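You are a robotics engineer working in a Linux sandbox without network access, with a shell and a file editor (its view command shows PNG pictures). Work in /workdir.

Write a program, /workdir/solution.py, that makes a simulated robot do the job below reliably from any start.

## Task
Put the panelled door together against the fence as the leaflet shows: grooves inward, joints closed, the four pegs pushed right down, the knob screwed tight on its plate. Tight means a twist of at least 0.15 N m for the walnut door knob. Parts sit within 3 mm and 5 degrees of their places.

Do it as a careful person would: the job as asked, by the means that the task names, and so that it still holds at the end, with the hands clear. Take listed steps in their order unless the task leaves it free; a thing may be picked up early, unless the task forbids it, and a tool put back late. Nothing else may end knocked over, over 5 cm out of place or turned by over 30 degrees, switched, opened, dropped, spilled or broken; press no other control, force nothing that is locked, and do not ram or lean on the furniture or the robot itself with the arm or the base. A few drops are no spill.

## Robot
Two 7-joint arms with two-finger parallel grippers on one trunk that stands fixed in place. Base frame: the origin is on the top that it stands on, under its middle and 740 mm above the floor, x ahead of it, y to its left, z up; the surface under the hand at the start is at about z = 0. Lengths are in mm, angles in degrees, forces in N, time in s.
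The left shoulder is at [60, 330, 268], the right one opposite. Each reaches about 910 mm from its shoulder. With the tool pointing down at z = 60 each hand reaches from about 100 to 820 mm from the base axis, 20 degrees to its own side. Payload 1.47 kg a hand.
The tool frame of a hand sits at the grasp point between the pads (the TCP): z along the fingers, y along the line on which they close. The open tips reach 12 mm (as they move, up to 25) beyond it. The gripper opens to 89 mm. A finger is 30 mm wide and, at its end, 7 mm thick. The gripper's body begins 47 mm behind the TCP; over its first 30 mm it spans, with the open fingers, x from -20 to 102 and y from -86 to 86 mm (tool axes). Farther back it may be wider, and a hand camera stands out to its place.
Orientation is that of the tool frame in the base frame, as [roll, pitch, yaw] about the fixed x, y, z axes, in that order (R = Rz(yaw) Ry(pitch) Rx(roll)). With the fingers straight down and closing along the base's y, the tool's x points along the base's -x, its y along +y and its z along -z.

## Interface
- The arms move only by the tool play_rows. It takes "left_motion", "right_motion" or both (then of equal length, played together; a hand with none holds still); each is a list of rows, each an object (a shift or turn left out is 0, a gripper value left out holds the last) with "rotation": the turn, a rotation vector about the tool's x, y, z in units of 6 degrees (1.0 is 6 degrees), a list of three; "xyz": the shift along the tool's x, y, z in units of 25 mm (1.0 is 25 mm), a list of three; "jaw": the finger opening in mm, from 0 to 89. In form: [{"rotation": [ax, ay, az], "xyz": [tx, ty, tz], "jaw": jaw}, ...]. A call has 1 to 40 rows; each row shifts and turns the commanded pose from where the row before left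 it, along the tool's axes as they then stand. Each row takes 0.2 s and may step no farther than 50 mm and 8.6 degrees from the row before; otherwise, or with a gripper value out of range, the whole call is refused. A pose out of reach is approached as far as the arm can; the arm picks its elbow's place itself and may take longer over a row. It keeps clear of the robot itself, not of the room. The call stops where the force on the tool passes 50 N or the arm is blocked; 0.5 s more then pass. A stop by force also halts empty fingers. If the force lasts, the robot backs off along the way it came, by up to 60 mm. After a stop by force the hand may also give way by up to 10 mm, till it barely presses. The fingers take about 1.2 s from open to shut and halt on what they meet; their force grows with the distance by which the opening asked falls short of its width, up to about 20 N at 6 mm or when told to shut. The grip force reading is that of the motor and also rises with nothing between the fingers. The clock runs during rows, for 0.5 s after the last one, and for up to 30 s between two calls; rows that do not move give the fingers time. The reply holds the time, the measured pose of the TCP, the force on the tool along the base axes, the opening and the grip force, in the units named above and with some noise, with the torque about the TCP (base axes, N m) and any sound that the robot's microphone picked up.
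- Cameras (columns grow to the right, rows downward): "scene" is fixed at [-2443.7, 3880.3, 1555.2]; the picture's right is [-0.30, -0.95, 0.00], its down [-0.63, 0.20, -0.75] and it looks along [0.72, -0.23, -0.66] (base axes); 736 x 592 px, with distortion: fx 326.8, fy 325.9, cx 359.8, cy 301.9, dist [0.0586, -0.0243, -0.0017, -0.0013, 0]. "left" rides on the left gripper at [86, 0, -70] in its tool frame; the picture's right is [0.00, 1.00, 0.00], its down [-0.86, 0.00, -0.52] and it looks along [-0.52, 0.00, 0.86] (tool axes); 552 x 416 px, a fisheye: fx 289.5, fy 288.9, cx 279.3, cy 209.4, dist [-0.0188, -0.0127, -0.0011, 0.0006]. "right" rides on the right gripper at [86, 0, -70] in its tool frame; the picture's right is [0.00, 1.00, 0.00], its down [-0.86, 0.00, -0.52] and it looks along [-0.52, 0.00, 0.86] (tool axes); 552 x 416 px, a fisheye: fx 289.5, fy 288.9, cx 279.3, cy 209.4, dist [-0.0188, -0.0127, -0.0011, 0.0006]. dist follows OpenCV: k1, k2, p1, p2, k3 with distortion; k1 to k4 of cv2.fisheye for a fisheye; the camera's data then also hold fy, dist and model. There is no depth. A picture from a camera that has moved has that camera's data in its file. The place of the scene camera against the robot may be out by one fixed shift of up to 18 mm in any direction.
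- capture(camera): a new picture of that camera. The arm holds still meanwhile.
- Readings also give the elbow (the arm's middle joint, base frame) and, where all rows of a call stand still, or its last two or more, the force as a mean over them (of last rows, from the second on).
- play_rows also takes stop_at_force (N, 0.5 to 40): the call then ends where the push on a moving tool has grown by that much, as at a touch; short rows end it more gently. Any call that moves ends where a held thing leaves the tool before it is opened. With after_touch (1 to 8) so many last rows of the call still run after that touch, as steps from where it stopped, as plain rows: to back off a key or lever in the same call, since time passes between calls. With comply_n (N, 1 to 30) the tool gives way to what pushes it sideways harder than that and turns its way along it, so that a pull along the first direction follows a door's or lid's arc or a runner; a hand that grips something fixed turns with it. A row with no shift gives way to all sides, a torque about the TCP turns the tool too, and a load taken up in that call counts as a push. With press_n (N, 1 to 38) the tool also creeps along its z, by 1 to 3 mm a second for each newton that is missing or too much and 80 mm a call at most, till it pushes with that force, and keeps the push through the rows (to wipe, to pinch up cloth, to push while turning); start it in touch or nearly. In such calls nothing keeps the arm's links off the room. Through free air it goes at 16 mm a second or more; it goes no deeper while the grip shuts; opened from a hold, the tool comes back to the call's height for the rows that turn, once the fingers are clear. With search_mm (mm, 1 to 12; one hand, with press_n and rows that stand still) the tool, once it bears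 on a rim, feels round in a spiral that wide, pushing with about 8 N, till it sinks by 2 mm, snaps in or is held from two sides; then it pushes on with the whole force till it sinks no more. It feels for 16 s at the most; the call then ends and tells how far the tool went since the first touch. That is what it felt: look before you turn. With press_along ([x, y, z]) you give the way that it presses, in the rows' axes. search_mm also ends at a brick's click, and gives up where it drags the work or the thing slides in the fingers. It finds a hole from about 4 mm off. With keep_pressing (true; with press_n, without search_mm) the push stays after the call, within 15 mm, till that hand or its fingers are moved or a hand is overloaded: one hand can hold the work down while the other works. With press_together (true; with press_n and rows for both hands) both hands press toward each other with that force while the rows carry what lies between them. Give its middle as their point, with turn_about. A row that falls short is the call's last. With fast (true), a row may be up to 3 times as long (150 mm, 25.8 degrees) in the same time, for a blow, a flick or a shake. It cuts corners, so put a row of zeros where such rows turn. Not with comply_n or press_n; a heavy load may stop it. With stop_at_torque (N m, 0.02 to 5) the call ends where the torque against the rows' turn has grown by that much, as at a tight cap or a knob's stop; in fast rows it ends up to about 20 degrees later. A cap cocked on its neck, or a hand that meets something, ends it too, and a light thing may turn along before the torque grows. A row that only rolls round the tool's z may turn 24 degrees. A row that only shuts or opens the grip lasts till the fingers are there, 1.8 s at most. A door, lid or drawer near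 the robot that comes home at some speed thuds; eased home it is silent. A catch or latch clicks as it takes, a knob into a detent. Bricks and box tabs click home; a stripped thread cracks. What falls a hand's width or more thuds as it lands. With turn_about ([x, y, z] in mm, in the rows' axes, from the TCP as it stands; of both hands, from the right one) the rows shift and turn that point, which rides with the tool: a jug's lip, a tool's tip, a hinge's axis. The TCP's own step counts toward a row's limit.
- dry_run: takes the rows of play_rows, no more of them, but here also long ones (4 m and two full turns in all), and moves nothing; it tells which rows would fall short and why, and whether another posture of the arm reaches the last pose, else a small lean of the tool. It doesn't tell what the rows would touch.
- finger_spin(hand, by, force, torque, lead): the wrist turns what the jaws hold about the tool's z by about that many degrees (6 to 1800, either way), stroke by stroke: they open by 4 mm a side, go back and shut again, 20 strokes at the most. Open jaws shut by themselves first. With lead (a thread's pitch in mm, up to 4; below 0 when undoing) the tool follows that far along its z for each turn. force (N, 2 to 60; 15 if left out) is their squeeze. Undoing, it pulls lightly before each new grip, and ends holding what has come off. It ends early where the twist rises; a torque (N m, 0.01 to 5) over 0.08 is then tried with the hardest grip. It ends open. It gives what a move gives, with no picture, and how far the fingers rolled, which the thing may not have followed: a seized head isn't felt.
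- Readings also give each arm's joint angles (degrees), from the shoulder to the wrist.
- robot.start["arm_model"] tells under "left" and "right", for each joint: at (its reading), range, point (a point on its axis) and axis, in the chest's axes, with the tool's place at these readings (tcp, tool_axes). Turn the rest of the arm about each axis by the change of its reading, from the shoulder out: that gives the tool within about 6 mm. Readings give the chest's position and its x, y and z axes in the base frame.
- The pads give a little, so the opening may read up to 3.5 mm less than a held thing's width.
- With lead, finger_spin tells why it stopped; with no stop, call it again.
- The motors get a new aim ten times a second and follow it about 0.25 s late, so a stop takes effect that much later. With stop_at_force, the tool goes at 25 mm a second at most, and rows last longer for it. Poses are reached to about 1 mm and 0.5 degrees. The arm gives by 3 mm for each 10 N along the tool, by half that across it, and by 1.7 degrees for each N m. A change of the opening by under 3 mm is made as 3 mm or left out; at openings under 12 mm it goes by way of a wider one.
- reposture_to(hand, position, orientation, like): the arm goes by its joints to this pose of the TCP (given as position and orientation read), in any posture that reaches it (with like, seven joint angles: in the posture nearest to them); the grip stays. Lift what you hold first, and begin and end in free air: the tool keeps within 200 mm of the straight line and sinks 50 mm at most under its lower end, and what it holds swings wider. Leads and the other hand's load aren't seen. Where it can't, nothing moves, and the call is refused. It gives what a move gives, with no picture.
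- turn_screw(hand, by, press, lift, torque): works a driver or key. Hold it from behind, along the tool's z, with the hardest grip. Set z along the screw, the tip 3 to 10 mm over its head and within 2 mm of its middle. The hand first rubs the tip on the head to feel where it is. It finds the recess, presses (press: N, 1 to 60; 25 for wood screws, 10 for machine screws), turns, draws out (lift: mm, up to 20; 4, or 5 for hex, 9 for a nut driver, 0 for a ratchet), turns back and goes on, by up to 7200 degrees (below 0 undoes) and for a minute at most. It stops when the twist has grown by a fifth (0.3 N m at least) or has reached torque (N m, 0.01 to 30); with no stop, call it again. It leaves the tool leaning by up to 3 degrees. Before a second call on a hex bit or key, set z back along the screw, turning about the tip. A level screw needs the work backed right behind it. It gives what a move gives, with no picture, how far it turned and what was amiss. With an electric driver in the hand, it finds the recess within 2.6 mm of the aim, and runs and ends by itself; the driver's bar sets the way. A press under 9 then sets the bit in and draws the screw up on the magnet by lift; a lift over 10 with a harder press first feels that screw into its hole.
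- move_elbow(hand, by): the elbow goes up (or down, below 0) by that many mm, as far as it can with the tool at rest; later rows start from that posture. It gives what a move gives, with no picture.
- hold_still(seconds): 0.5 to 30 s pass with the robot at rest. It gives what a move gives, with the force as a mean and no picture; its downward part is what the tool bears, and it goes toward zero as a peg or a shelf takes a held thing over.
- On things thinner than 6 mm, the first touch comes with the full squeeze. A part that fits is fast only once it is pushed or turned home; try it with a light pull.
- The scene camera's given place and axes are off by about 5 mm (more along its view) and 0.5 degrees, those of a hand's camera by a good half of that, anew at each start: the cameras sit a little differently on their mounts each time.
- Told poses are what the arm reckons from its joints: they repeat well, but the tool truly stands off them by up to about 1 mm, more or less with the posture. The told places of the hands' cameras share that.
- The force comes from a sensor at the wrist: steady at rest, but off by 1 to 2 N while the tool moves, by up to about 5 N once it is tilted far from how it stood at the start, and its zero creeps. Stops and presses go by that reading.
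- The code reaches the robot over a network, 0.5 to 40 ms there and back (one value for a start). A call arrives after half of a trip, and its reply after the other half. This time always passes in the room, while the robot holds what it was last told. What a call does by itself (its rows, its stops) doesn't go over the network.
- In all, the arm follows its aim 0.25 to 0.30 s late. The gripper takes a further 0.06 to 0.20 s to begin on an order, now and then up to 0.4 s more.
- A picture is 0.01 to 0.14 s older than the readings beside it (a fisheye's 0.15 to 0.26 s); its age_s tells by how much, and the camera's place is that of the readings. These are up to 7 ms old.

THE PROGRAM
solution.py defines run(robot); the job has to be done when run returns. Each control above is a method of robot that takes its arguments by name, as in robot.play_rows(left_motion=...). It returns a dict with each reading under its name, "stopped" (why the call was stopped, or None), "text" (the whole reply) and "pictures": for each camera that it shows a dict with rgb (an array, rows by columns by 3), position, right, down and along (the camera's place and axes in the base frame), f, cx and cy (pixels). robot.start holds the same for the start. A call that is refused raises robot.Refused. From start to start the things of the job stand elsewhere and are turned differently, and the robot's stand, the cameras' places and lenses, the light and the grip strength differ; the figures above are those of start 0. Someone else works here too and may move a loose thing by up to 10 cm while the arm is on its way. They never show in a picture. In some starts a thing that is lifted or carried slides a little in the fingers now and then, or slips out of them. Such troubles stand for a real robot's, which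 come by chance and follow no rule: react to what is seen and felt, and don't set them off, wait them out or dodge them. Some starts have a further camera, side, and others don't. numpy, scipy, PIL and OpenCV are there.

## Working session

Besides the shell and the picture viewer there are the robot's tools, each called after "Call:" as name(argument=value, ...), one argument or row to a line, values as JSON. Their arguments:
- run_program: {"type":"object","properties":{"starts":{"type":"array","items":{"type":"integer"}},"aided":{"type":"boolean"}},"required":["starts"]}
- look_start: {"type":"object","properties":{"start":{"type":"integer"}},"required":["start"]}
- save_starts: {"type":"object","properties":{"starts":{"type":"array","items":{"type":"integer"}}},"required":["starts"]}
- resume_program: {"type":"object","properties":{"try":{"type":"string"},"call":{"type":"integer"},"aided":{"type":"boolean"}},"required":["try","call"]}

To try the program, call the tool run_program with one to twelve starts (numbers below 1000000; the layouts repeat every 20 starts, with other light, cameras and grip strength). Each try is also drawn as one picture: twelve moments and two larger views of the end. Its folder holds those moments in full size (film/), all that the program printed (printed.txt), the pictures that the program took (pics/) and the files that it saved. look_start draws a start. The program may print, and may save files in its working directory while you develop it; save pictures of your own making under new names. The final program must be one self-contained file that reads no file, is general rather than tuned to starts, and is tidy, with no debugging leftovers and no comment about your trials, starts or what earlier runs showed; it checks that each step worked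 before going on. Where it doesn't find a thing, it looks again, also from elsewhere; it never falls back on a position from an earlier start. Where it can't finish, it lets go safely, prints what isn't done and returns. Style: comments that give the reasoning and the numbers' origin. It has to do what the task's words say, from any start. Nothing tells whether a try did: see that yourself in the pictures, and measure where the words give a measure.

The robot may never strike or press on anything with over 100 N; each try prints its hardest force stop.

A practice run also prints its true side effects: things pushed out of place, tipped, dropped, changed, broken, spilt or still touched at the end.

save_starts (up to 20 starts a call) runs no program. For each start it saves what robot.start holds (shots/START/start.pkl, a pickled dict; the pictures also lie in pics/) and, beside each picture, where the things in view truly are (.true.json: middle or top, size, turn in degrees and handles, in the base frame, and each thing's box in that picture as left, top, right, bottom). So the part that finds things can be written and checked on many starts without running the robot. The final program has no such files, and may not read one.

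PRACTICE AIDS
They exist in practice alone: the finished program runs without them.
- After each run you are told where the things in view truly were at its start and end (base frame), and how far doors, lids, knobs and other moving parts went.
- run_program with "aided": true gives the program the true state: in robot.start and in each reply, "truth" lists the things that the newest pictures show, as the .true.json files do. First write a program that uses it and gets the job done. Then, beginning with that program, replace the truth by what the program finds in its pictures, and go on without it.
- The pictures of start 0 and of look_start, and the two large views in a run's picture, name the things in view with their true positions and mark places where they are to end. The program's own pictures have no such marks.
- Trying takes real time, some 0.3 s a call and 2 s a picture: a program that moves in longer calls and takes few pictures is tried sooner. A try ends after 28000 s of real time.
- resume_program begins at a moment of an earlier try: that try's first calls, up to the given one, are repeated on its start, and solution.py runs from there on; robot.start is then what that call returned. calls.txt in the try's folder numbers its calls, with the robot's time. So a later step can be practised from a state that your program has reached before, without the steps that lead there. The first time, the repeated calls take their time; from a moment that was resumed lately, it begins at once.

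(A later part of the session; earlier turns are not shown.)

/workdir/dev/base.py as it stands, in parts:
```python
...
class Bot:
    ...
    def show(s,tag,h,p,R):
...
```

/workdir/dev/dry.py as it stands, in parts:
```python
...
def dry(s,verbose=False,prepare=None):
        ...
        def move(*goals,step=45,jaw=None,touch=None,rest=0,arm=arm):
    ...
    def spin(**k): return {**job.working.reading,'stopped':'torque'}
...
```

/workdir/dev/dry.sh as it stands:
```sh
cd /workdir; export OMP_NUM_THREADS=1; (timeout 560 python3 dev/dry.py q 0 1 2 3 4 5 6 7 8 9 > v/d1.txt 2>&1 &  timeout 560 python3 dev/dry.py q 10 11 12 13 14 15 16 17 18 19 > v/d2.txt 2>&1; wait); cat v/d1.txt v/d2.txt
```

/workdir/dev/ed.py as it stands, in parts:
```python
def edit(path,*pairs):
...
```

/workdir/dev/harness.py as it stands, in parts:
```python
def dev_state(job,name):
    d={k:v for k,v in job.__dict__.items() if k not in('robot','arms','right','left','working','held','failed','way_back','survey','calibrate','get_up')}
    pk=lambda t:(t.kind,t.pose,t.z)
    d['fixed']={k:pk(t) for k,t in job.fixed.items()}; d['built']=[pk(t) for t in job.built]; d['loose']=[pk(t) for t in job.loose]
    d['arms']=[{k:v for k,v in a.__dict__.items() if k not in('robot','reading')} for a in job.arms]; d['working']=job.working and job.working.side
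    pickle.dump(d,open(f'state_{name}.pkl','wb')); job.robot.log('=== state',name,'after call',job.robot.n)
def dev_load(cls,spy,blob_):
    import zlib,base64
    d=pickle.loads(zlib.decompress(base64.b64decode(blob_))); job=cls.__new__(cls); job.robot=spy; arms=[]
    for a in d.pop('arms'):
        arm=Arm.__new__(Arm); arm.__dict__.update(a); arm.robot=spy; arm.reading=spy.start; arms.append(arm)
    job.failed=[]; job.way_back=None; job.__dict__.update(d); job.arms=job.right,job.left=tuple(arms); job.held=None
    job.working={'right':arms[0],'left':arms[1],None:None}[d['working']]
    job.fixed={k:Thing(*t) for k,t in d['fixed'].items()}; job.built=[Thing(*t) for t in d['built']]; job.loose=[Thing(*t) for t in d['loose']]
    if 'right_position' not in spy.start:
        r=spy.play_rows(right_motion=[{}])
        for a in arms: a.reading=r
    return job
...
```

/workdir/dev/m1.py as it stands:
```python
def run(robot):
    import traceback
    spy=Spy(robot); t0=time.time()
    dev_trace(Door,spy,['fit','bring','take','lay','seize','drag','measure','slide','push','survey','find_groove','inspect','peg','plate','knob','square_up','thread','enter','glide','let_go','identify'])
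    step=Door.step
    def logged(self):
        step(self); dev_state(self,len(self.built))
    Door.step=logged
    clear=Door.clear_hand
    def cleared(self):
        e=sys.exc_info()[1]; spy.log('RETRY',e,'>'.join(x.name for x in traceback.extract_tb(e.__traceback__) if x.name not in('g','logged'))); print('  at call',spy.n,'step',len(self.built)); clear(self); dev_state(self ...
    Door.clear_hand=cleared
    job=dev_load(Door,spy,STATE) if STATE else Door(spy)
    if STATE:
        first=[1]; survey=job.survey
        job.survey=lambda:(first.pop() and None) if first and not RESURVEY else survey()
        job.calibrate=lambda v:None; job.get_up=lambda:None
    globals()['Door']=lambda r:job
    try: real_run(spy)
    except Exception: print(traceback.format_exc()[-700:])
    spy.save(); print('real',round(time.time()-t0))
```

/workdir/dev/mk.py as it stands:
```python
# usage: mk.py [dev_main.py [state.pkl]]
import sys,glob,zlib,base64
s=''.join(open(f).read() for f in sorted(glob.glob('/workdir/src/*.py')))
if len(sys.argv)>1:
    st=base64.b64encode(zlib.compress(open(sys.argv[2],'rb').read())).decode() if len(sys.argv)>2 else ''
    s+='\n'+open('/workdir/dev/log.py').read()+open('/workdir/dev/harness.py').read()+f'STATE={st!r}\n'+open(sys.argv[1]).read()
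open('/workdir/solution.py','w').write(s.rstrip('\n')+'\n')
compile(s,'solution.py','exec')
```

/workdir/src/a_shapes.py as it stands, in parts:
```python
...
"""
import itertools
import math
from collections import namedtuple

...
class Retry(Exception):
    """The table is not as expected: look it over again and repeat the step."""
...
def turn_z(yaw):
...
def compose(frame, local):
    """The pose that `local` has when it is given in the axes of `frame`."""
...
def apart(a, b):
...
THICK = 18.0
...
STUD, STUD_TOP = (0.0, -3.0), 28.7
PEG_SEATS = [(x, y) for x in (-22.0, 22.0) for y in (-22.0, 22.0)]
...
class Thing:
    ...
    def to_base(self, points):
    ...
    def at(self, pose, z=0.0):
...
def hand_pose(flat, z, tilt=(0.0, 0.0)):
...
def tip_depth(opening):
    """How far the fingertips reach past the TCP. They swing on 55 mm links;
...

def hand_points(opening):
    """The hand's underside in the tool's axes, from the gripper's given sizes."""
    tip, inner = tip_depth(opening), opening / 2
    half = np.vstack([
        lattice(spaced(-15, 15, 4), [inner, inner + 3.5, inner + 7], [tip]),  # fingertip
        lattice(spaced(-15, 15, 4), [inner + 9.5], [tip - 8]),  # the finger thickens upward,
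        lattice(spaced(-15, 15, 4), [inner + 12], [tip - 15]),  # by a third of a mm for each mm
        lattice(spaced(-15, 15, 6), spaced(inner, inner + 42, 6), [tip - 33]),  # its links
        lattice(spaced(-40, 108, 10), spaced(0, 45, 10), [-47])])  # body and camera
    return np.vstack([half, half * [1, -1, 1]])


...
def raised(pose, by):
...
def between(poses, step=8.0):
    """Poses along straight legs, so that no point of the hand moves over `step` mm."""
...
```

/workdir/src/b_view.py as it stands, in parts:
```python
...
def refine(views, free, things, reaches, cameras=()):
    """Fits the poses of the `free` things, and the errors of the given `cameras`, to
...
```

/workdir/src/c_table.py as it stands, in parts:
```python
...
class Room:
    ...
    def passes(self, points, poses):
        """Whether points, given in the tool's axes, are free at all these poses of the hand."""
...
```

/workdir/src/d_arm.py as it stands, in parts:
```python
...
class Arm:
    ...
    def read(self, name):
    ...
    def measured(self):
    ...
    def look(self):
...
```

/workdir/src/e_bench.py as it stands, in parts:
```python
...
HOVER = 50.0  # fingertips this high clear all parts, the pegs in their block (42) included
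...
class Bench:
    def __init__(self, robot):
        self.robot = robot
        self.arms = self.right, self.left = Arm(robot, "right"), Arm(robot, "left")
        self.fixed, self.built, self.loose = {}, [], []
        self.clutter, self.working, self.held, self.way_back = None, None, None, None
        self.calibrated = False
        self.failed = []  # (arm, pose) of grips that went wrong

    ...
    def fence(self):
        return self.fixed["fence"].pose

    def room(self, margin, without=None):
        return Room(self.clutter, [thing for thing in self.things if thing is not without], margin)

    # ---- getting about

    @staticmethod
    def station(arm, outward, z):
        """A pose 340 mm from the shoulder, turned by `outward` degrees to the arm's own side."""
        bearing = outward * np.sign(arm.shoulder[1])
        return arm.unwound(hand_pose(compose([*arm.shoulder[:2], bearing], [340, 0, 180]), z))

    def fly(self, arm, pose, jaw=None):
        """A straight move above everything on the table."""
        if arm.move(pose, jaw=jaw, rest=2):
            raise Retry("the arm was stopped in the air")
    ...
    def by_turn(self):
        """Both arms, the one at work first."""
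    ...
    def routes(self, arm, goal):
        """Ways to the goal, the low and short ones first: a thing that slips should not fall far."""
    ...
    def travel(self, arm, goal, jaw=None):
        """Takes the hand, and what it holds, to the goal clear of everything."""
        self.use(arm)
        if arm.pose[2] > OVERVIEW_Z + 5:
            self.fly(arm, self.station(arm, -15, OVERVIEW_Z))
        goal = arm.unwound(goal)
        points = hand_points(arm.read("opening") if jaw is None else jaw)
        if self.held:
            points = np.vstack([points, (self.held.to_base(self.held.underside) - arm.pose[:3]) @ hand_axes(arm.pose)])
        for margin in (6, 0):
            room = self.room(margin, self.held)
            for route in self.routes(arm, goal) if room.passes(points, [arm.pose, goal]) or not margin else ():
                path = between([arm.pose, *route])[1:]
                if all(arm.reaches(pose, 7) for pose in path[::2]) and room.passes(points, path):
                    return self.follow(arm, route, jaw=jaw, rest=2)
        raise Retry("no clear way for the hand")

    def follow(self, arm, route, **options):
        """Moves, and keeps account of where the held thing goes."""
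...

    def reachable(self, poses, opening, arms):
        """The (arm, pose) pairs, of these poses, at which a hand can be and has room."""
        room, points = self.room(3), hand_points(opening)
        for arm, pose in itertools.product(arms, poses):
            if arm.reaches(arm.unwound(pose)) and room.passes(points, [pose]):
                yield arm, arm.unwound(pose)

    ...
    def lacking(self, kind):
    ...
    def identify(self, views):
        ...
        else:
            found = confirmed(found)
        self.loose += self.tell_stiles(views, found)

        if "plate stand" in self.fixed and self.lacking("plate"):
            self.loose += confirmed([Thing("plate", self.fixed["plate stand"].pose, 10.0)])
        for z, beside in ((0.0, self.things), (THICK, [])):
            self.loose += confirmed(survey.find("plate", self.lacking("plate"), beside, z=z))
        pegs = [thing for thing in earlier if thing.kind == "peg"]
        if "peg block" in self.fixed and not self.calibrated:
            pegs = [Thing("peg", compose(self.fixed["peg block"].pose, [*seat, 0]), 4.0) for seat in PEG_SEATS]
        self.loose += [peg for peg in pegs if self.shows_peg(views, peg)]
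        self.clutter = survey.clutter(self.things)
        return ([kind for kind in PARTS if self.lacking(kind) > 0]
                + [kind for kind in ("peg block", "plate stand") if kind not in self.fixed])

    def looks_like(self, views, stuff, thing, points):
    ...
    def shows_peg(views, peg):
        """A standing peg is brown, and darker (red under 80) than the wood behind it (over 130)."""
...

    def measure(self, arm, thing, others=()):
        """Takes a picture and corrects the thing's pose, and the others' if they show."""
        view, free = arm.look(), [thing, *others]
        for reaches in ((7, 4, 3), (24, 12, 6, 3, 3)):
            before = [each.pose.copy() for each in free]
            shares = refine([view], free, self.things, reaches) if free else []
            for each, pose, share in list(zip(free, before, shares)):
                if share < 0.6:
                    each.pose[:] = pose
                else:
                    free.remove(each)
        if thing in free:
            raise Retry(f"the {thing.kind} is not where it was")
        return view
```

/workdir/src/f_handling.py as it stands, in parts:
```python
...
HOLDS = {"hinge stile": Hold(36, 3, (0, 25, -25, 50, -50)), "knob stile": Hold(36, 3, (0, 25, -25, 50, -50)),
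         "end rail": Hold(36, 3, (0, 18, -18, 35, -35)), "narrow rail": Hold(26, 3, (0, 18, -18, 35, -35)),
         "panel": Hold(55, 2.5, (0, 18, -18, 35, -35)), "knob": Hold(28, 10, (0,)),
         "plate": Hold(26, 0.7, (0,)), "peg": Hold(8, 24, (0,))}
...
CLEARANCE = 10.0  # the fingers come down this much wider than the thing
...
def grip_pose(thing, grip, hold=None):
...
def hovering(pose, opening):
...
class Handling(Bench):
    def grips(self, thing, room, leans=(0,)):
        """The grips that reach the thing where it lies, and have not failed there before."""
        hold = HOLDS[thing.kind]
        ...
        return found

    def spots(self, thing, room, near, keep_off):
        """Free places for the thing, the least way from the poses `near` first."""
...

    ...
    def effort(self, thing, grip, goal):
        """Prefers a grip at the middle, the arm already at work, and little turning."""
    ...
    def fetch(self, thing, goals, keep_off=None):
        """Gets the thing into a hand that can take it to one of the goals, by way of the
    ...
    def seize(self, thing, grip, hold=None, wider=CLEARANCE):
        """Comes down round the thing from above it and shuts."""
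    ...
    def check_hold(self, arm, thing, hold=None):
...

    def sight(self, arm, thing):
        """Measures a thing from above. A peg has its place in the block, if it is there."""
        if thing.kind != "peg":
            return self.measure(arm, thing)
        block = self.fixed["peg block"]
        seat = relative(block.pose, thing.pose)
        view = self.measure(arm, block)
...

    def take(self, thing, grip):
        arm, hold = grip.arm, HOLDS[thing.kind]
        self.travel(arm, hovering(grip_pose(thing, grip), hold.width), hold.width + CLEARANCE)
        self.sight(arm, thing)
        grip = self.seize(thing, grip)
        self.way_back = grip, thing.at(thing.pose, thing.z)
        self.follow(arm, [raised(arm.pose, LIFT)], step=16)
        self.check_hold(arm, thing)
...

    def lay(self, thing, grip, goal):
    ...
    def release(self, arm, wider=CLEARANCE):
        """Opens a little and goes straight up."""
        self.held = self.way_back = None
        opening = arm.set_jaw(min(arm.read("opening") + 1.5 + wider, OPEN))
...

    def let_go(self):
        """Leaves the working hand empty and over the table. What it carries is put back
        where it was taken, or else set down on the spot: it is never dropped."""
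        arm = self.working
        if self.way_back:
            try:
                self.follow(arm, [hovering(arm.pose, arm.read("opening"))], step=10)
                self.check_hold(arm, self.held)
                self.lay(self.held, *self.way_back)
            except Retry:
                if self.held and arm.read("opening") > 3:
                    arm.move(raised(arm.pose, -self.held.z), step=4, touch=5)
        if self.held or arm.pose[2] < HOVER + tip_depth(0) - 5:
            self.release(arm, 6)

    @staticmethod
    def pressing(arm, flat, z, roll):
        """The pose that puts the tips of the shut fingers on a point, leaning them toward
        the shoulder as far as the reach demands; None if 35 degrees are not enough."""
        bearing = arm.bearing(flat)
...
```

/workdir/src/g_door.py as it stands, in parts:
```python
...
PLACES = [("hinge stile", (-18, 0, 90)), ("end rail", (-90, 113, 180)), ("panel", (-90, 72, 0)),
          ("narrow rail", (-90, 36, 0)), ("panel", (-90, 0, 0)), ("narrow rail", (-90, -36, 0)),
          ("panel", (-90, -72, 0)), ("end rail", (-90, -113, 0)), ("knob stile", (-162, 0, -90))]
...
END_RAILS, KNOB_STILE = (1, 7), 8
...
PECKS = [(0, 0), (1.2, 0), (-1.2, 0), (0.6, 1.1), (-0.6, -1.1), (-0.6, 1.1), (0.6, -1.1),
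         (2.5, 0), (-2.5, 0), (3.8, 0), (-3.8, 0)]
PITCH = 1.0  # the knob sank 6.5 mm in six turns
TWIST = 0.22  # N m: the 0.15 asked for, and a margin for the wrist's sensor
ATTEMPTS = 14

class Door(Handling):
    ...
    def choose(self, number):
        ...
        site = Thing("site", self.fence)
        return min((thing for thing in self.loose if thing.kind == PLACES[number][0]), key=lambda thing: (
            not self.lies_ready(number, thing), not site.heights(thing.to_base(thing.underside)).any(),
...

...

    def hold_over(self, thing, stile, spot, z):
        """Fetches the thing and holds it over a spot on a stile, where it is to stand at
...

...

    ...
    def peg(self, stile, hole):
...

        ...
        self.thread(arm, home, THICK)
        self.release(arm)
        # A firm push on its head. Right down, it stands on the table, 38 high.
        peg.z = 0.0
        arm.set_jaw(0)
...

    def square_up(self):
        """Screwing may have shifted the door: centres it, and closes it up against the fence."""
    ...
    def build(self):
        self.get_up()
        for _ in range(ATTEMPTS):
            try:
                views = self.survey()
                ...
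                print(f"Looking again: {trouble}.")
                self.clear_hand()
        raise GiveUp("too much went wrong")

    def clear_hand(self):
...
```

```bash
cd /workdir; python3 - <<'E'
exec(open('dev/ed.py').read())
edit('e_bench.py',
'''        self.clutter, self.working, self.held, self.way_back = None, None, None, None
''','''        self.clutter = self.working = None
        self.held = self.carrying = None  # the thing in the fingers, and the grip once it is lifted
''',
'''            for route in self.routes(arm, goal) if room.passes(points, [arm.pose, goal]) or not margin else ():
                path = between([arm.pose, *route])[1:]
''','''            for route in self.routes(arm, goal) if room.passes(points, [goal]) else ():
                path = between(route)  # the first leg is upright, so only its end can meet anything
''',
'''        pegs = [thing for thing in earlier if thing.kind == "peg"]
        if "peg block" in self.fixed and not self.calibrated:
            pegs = [Thing("peg", compose(self.fixed["peg block"].pose, [*seat, 0]), 4.0) for seat in PEG_SEATS]
        self.loose += [peg for peg in pegs if self.shows_peg(views, peg)]
''','''        pegs = [thing for thing in earlier if thing.kind == "peg"]
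        if "peg block" in self.fixed:
            pegs += [Thing("peg", compose(self.fixed["peg block"].pose, [*seat, 0]), 4.0) for seat in PEG_SEATS]
        for peg in pegs:
            known = any(thing.kind == "peg" and apart(thing.pose, peg.pose) < 8 for thing in self.things)
            if self.lacking("peg") and not known and self.shows_peg(views, peg):
                self.loose.append(peg)
''',
('''    def measure(self, arm, thing, others=()):''',None),
'''    def measure(self, arm, thing, others=()):
        """Takes a picture and corrects the thing's pose, and the others' if they show.
        If the thing is not made out, looks again from higher up."""
        for higher in (0, 30):
            if higher:
                self.follow(arm, [raised(arm.pose, higher)], rest=2)
            view, free = arm.look(), [thing, *others]
            for reaches in ((7, 4, 3), (24, 12, 6, 3, 3)):
                before = [each.pose.copy() for each in free]
                shares = refine([view], free, list({*self.things, thing}), reaches) if free else []
                for each, pose, share in list(zip(free, before, shares)):
                    if share < 0.6:
                        each.pose[:] = pose
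                    else:
                        free.remove(each)
            if thing not in free:
                return view
        raise Retry(f"the {thing.kind} is not where it was")
''')
edit('e_bench.py','list({*self.things, thing})','self.things + [thing] * (thing not in self.things)')
edit('f_handling.py',
('''    def grips(self''','''    def spots('''),
'''    def serves(self, grip, thing, room):
        """Whether the grip reaches the thing where it lies, and has not failed there before."""
        pose, width = grip_pose(thing, grip), HOLDS[thing.kind].width
        return (grip.arm.reaches(pose) and grip.arm.reaches(hovering(pose, width))
                and room.passes(hand_points(width + CLEARANCE), [pose])
                and not any(arm is grip.arm and np.abs(pose - failed).max() < 8 for arm, failed in self.failed))

    def grips(self, thing, room, leans=(0,)):
        choices = itertools.product(self.arms, HOLDS[thing.kind].offsets, range(0, 360, 30 if thing.round else 180), leans)
        return [grip for grip in itertools.starmap(Grip, choices) if self.serves(grip, thing, room)]

''',
('''    def sight(self''','''    def take('''),'',
'''        self.sight(arm, thing)
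        grip = self.seize(thing, grip)
        self.way_back = grip, thing.at(thing.pose, thing.z)
''','''        self.measure(arm, thing)
        grip = self.carrying = self.seize(thing, grip)
''',
'''        self.release(arm)
        self.sight(arm, thing)
''','''        self.release(arm)
        self.measure(arm, thing)
''',
'''self.held = self.way_back = None''','''self.held = self.carrying = None''',
('''    def let_go(self):''','''    @staticmethod
    def pressing'''),
'''    def let_go(self):
        """Leaves the working hand empty and over the table. What it carries is laid on the
        nearest free spot, or else lowered till it touches: it is never dropped."""
        arm, thing, grip = self.working, self.held, self.carrying
        if grip:
            try:
                self.check_hold(arm, thing)
                room = self.room(1, thing)
                for spot in self.spots(thing, self.room(22, thing), [thing.pose], Thing("site", self.fence)):
                    if self.serves(grip, spot, room):
                        return self.lay(thing, grip, spot)
            except Retry:
                pass
            if self.held and arm.read("opening") > 3:
                self.follow(arm, [raised(arm.pose, -thing.z)], step=4, touch=5)
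        if self.held or arm.pose[2] < HOVER + tip_depth(0) - 5:
            self.release(arm, 6)

''')
edit('a_shapes.py','''def hand_points(opening):''','''@functools.lru_cache(maxsize=64)
def hand_points(opening):''','import itertools\n','import functools\nimport itertools\n')
edit('g_door.py',
('''    def hold_over(self''','''    def square_up('''),
'''    def seats(self, thing, target, spot, z):
        """The thing as it is to stand at height z on a spot of the target, turned every way."""
        return [thing.at([*target.to_base([*spot, 0])[:2], yaw], z) for yaw in range(0, 360, 30)]

    def hold_over(self, thing, seats):
        grip, goal = self.fetch(thing, seats)
        # From this height the camera sees the thing's foot and its seat, one clear of the other.
        self.travel(grip.arm, raised(grip_pose(goal, grip), 38))
        return grip.arm

    def aim(self, arm, target, spot, z):
        """The pose that stands the held thing on its seat, from a picture that shows both."""
        self.check_hold(arm, self.held)
        self.measure(arm, target, [self.held])
        return arm.pose + [*(self.seats(self.held, target, spot, z)[0].origin - self.held.origin), 0, 0, 0]

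    def thread(self, arm, target, spot, z, rim):
        """Lowers the held thing to height z past a rim at height `rim`. If it lands on the
        rim it is lifted and tried a little aside: to feel round would drag the door along."""
        thing, home = self.held, self.aim(arm, target, spot, z)
        for along, across in PECKS:
            aim = home + [*turn_z(home[3]) @ [along, across, 0], 0, 0, 0]
            self.follow(arm, [raised(aim, rim - z + 12)], step=10, rest=1)
            if not self.follow(arm, [raised(aim, rim - z - 5)], step=1.5, touch=4):
                # 2 mm too deep, the arm's give makes 7 N.
                self.follow(arm, [raised(aim, -2)], step=2, touch=15)
                thing.z = z
                return self.release(arm)
            if thing.z > rim + 1.5:
                # An early touch: it has slid down in the fingers, which also misled the aim.
                thing.z = rim
                self.follow(arm, [raised(arm.pose, 38 + z - rim)], step=10, rest=2)
                home = self.aim(arm, target, spot, z)
            else:
                self.follow(arm, [raised(arm.pose, 12)], step=10)
                self.check_hold(arm, thing)
        raise Retry(f"the {thing.kind} does not go in")

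    def press_top(self, thing, force):
        """Presses on the thing with the shut fingers, and returns how much too high it stands."""
        for arm, pose in itertools.islice(self.reachable([hand_pose([*thing.pose[:2], yaw], thing.top + tip_depth(0))
                                                          for yaw in self.working.pose[3] + np.arange(0, 360, 30)],
                                                         0, self.by_turn(), thing), 1):
            self.travel(arm, raised(pose, 25), 0)
            arm.move(raised(pose, -1 - force / 5), step=2, touch=force, rest=2)
            excess = arm.measured()[2] - pose[2]
            self.follow(arm, [raised(pose, 25)], step=25, rest=2)
            return excess
        raise Retry(f"no hand reaches the {thing.kind}")

    def done(self, thing):
        self.loose.remove(thing)
        self.built.append(thing)

    def peg(self, stile, spot):
        hole, pegs = Thing("hole", compose(stile.pose, [*spot, 0]), THICK), self.loose_ones("peg")
        peg = min(pegs, key=lambda peg: apart(peg.pose, hole.pose))
        if apart(peg.pose, hole.pose) > 5:
            # The one with most grips that also serve at the hole.
            room, seats = self.room(1), self.seats(peg, hole, (0, 0), 0.0)
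            onward = {grip for seat in seats for grip in self.grips(seat, room)}
            peg = max(pegs, key=lambda peg: len(onward.intersection(self.grips(peg, self.room(1, peg)))))
            self.thread(self.hold_over(peg, seats), hole, (0, 0), 0.0, THICK)
        # Right down, it stands on the table. If it does not get there, the joint is not shut.
        excess = self.press_top(peg, 25)
        if excess > 2:
            self.square_up()
        if abs(excess) > 2:
            raise Retry("the peg is not right down")
        self.done(peg)

    def plate(self):
        plate, stile = self.loose_ones("plate")[0], self.built[KNOB_STILE]
        if apart(plate.pose, stile.to_base([*STUD, 0])) > 3:
            arm = self.hold_over(plate, self.seats(plate, stile, STUD, THICK))
            self.thread(arm, stile, STUD, THICK, STUD_TOP)
            self.measure(arm, plate, [stile])
        if apart(plate.pose, stile.to_base([*STUD, 0])) > 3:
            raise Retry("the plate is not on the stud")
        self.done(plate)

    def screw(self, arm):
        """Turns the knob between the fingers, and returns whether the twist was reached."""
        self.carrying = None  # on its thread, it would lift the door with it
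        for _ in range(5):
            arm.reading = self.robot.finger_spin(hand=arm.side, by=1800, lead=PITCH, torque=TWIST)
            if arm.reading["stopped"]:
                break
        arm.pose, tight = arm.measured(), "torque" in (arm.reading["stopped"] or "")
        self.release(arm, 0)
        return tight

    def knob(self):
        knob, plate = self.loose_ones("knob")[0], self.built[-1]
        if apart(knob.pose, plate.pose) > 5:
            arm = self.hold_over(knob, self.seats(knob, plate, (0, 0), plate.top))
            for _ in range(2):
                home = self.aim(arm, plate, (0, 0), plate.top)
                self.follow(arm, [raised(home, 20)], step=10, rest=1)
                self.follow(arm, [raised(home, 2)], step=1.2, touch=4)
                if knob.z < STUD_TOP + 2:
                    break
                knob.z = STUD_TOP  # an early touch: it has slid down in the fingers
                self.follow(arm, [raised(arm.pose, 32)], step=10, rest=2)
        for _ in range(3):
            if not self.held:
                grips = self.grips(knob, self.room(1, knob))
                if not grips:
                    break
                arm = self.seize(knob, min(grips, key=lambda grip: self.effort(knob, grip, knob))).arm
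            knob.z = plate.top
            tight, excess = self.screw(arm), self.press_top(knob, 10)
            if excess < -2:
                raise Retry("the knob has come off the stud")
            if tight and excess < 1.5:
                return self.done(knob)
            knob.z += excess
        raise Retry("the knob is not tight")

''',
'''        return min((thing for thing in self.loose if thing.kind == PLACES[number][0]), key=lambda thing: (''',
'''        return min(self.loose_ones(PLACES[number][0]), key=lambda thing: (''',
'''ATTEMPTS = 14''','''ATTEMPTS = 8  # for each step''',
'''        for _ in range(ATTEMPTS):
            try:''','''        troubles = Counter()
        while troubles[len(self.built)] < ATTEMPTS:
            try:''',
'''                self.clear_hand()
        raise GiveUp''','''                troubles[len(self.built)] += 1
                self.clear_hand()
        raise GiveUp''')
edit('a_shapes.py','from collections import namedtuple','from collections import Counter, namedtuple')
edit('e_bench.py',
'''    def room(self, margin''','''    def loose_ones(self, kind):
        return [thing for thing in self.loose if thing.kind == kind]

    def room(self, margin''',
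'''    def reachable(self, poses, opening, arms):''','''    def reachable(self, poses, opening, arms, without=None):''',
'''self.room(3), hand_points(opening)''','''self.room(3, without), hand_points(opening)''')
E
sed -i "s/'way_back'/'carrying'/; s/job.way_back=None/job.carrying=None/" dev/m1.py dev/harness.py dev/show.py; grep -n "way_back\|sight" src/* dev/*.py; sed -i "s/'identify'\]/'identify','press_top','screw']/" dev/m1.py; grep -n "peg\|sight\|hold_over" dev/dry.py
```

```text
10:    job.fixed={t.kind:t for t in T if t.kind in('fence','leaflet','peg block')}
30:    job.measure=lambda *a,**k:None; job.shows_peg=lambda *a:True
59:                if 'right down' in str(e): job.done([t for t in job.loose if t.kind=='peg' and t.z==0][0])
```

```bash
cd /workdir; cat dev/dry.py
```

```text
# kinematic dry run of the planner over layouts: no physics, no pictures
exec(open('/workdir/dev/show.py').read())
import traceback
REF=job_of('runs/012_start0',13)
def dry(s,verbose=False,prepare=None):
    start=pickle.load(open(f'/workdir/shots/{s}/start.pkl','rb'))
    class R: pass
    r=R(); r.start=start; r.Refused=KeyError
    job=Door(r); T=layout(s); stats={'len':0,'drag':0,'take':0,'bad':0,'high':0}; log=[]
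    job.fixed={t.kind:t for t in T if t.kind in('fence','leaflet','peg block')}
    p=[t for t in T if t.kind=='plate'][0]; job.fixed['plate stand']=Thing('plate stand',p.pose)
    job.loose=[t for t in T if t.kind in PARTS]
    f=job.fence; C=np.zeros(GRID.shape[:2],np.float32)
    C[GRID[...,1]<f[1]-635]=TALL; C[GRID[...,0]>f[0]+260]=TALL; C[GRID[...,0]<0]=TALL
    for y in(330,-330): C[np.hypot(GRID[...,0]-60,GRID[...,1]-y)<62]=TALL
    job.clutter=C
    for arm in job.arms:
        arm.reading={f'{arm.side}_opening':OPEN,f'{arm.side}_torque':[0,0,0]}
        def move(*goals,step=45,jaw=None,touch=None,rest=0,arm=arm):
            path=between([arm.pose,*goals])
            if not all(arm.reaches(p,8) for p in path): stats['bad']+=1; log.append(f'UNREACH {arm.side} {arm.pose} {goals} {traceback.extract_stack()[-3].name}')
            stats['len']+=len(path)*8/step*.2+.9
            if job.held and max(g[2] for g in goals)>130: stats['high']+=1
            arm.pose=np.array(goals[-1],float)
            if touch==12: arm.pose[0]-=6
            if touch==8 and step==2: arm.pose[0]-=4
            if jaw is not None: arm.jaw=arm.reading[f'{arm.side}_opening']=jaw
        def set_jaw(o,arm=arm): arm.jaw=arm.reading[f'{arm.side}_opening']=o; return o
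        arm.move=move; arm.set_jaw=set_jaw; arm.measured=lambda arm=arm:arm.pose.copy(); arm.look=lambda:None
    job.measure=lambda *a,**k:None; job.shows_peg=lambda *a:True
    def hold(arm,thing,hold=None): arm.reading[f'{arm.side}_opening']=(hold or HOLDS[thing.kind]).width
    job.check_hold=hold
    def groove(rail):
        ok=False
        for side in (1,-1):
            poses = [hand_pose(compose(compose(rail.pose, [along, 140 * side, 90 * side + turn]), [-86, 0, 180]), 72) for turn in (0, 30, -30, 60, -60) for along in (0, 40, -40)]
            for arm,pose in itertools.islice(job.reachable(poses,OPEN,job.by_turn()),1):
                job.travel(arm,pose,OPEN); ok=True
            if ok: break
        if not ok: raise Retry('groove')
        rail.groove_known=True
    job.find_groove=groove
    for n in('take','drag_along','lay'):
        def w(f,n=n):
            def g(*a):
                stats[n[:4]]=stats.get(n[:4],0)+1
                log.append(n+' '+' '.join(f'{x.kind}{x.pose.round()}' if isinstance(x,Thing) else x.side if isinstance(x,Arm) else f'{x.arm.side},{x.offset:.0f},{x.turn}' if isinstance(x,Grip) else str(np.round(x)) for x in a)); return f(*a)
            return g
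        setattr(job,n,w(getattr(job,n)))
    def spin(**k): return {**job.working.reading,'stopped':'torque'}
    r.finger_spin=spin
    if prepare: prepare(job)
    t0=time.time(); res='ok'
    try:
        job.left.pose=job.station(job.left,15,PARKED_Z); job.right.pose=job.station(job.right,-15,OVERVIEW_Z); job.use(job.right)
        while len(job.built)<len(STEPS):
            try: job.step()
            except Retry as e:
                if 'right down' in str(e): job.done([t for t in job.loose if t.kind=='peg' and t.z==0][0])
                elif 'not tight' in str(e): job.done([t for t in job.loose if t.kind=='knob'][0])
                else: raise
        job.square_up(); job.rise(job.working)
    except Retry as e:
        res=f'FAIL step {len(job.built)}: {e} in '+'>'.join(x.name for x in traceback.extract_tb(e.__traceback__)[1:] if x.name!='g')
    print(s,job.fence[:2],res,' '.join(f'{k}={v:.0f}' for k,v in stats.items() if v and k!='lay'),f'{time.time()-t0:.0f}s',flush=True)
    for l in log if verbose else [l for l in log if 'UNREACH' in l][:1]: print('   ',l[:220])
    return job
if __name__=='__main__':
    for s in sys.argv[2:] or range(20): dry(int(s),sys.argv[1]=='v')
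```

```bash
cd /workdir; python3 - <<'E'
s=open('dev/dry.py').read()
s=s.replace("    def spin(**k)","    job.press_top=lambda *a,f=job.press_top:f(*a)*0\n    def spin(**k)")
open('dev/dry.py','w').write(s)
E
sh dev/dry.sh; python3 dev/mk.py dev/m1.py
```

```text
0 [440.  40.] ok len=650 drag=1 take=18 10s
1 [ 490. -110.] ok len=627 take=17 8s
2 [ 490. -110.] ok len=635 take=18 9s
3 [ 490. -210.] ok len=621 take=17 9s
4 [ 490. -210.] ok len=627 take=18 8s
5 [ 490. -160.] ok len=616 take=17 8s
6 [ 490. -160.] ok len=639 take=18 9s
7 [ 490. -160.] ok len=638 take=18 9s
8 [ 490. -110.] ok len=605 drag=1 take=15 9s
9 [ 440. -160.] ok len=644 drag=1 take=16 10s
10 [ 490. -110.] ok len=633 take=19 8s
11 [ 490. -110.] ok len=618 drag=1 take=17 8s
12 [ 490. -210.] ok len=621 drag=1 take=16 high=1 8s
13 [ 490. -110.] ok len=632 drag=1 take=17 8s
14 [ 490. -210.] ok len=606 drag=1 take=18 9s
15 [440. -60.] ok len=646 drag=2 take=16 10s
16 [ 490. -210.] ok len=600 take=18 9s
17 [ 390. -210.] ok len=757 drag=1 take=20 19s
18 [440. -60.] ok len=626 take=17 10s
19 [ 490. -110.] ok len=595 take=16 8s
```

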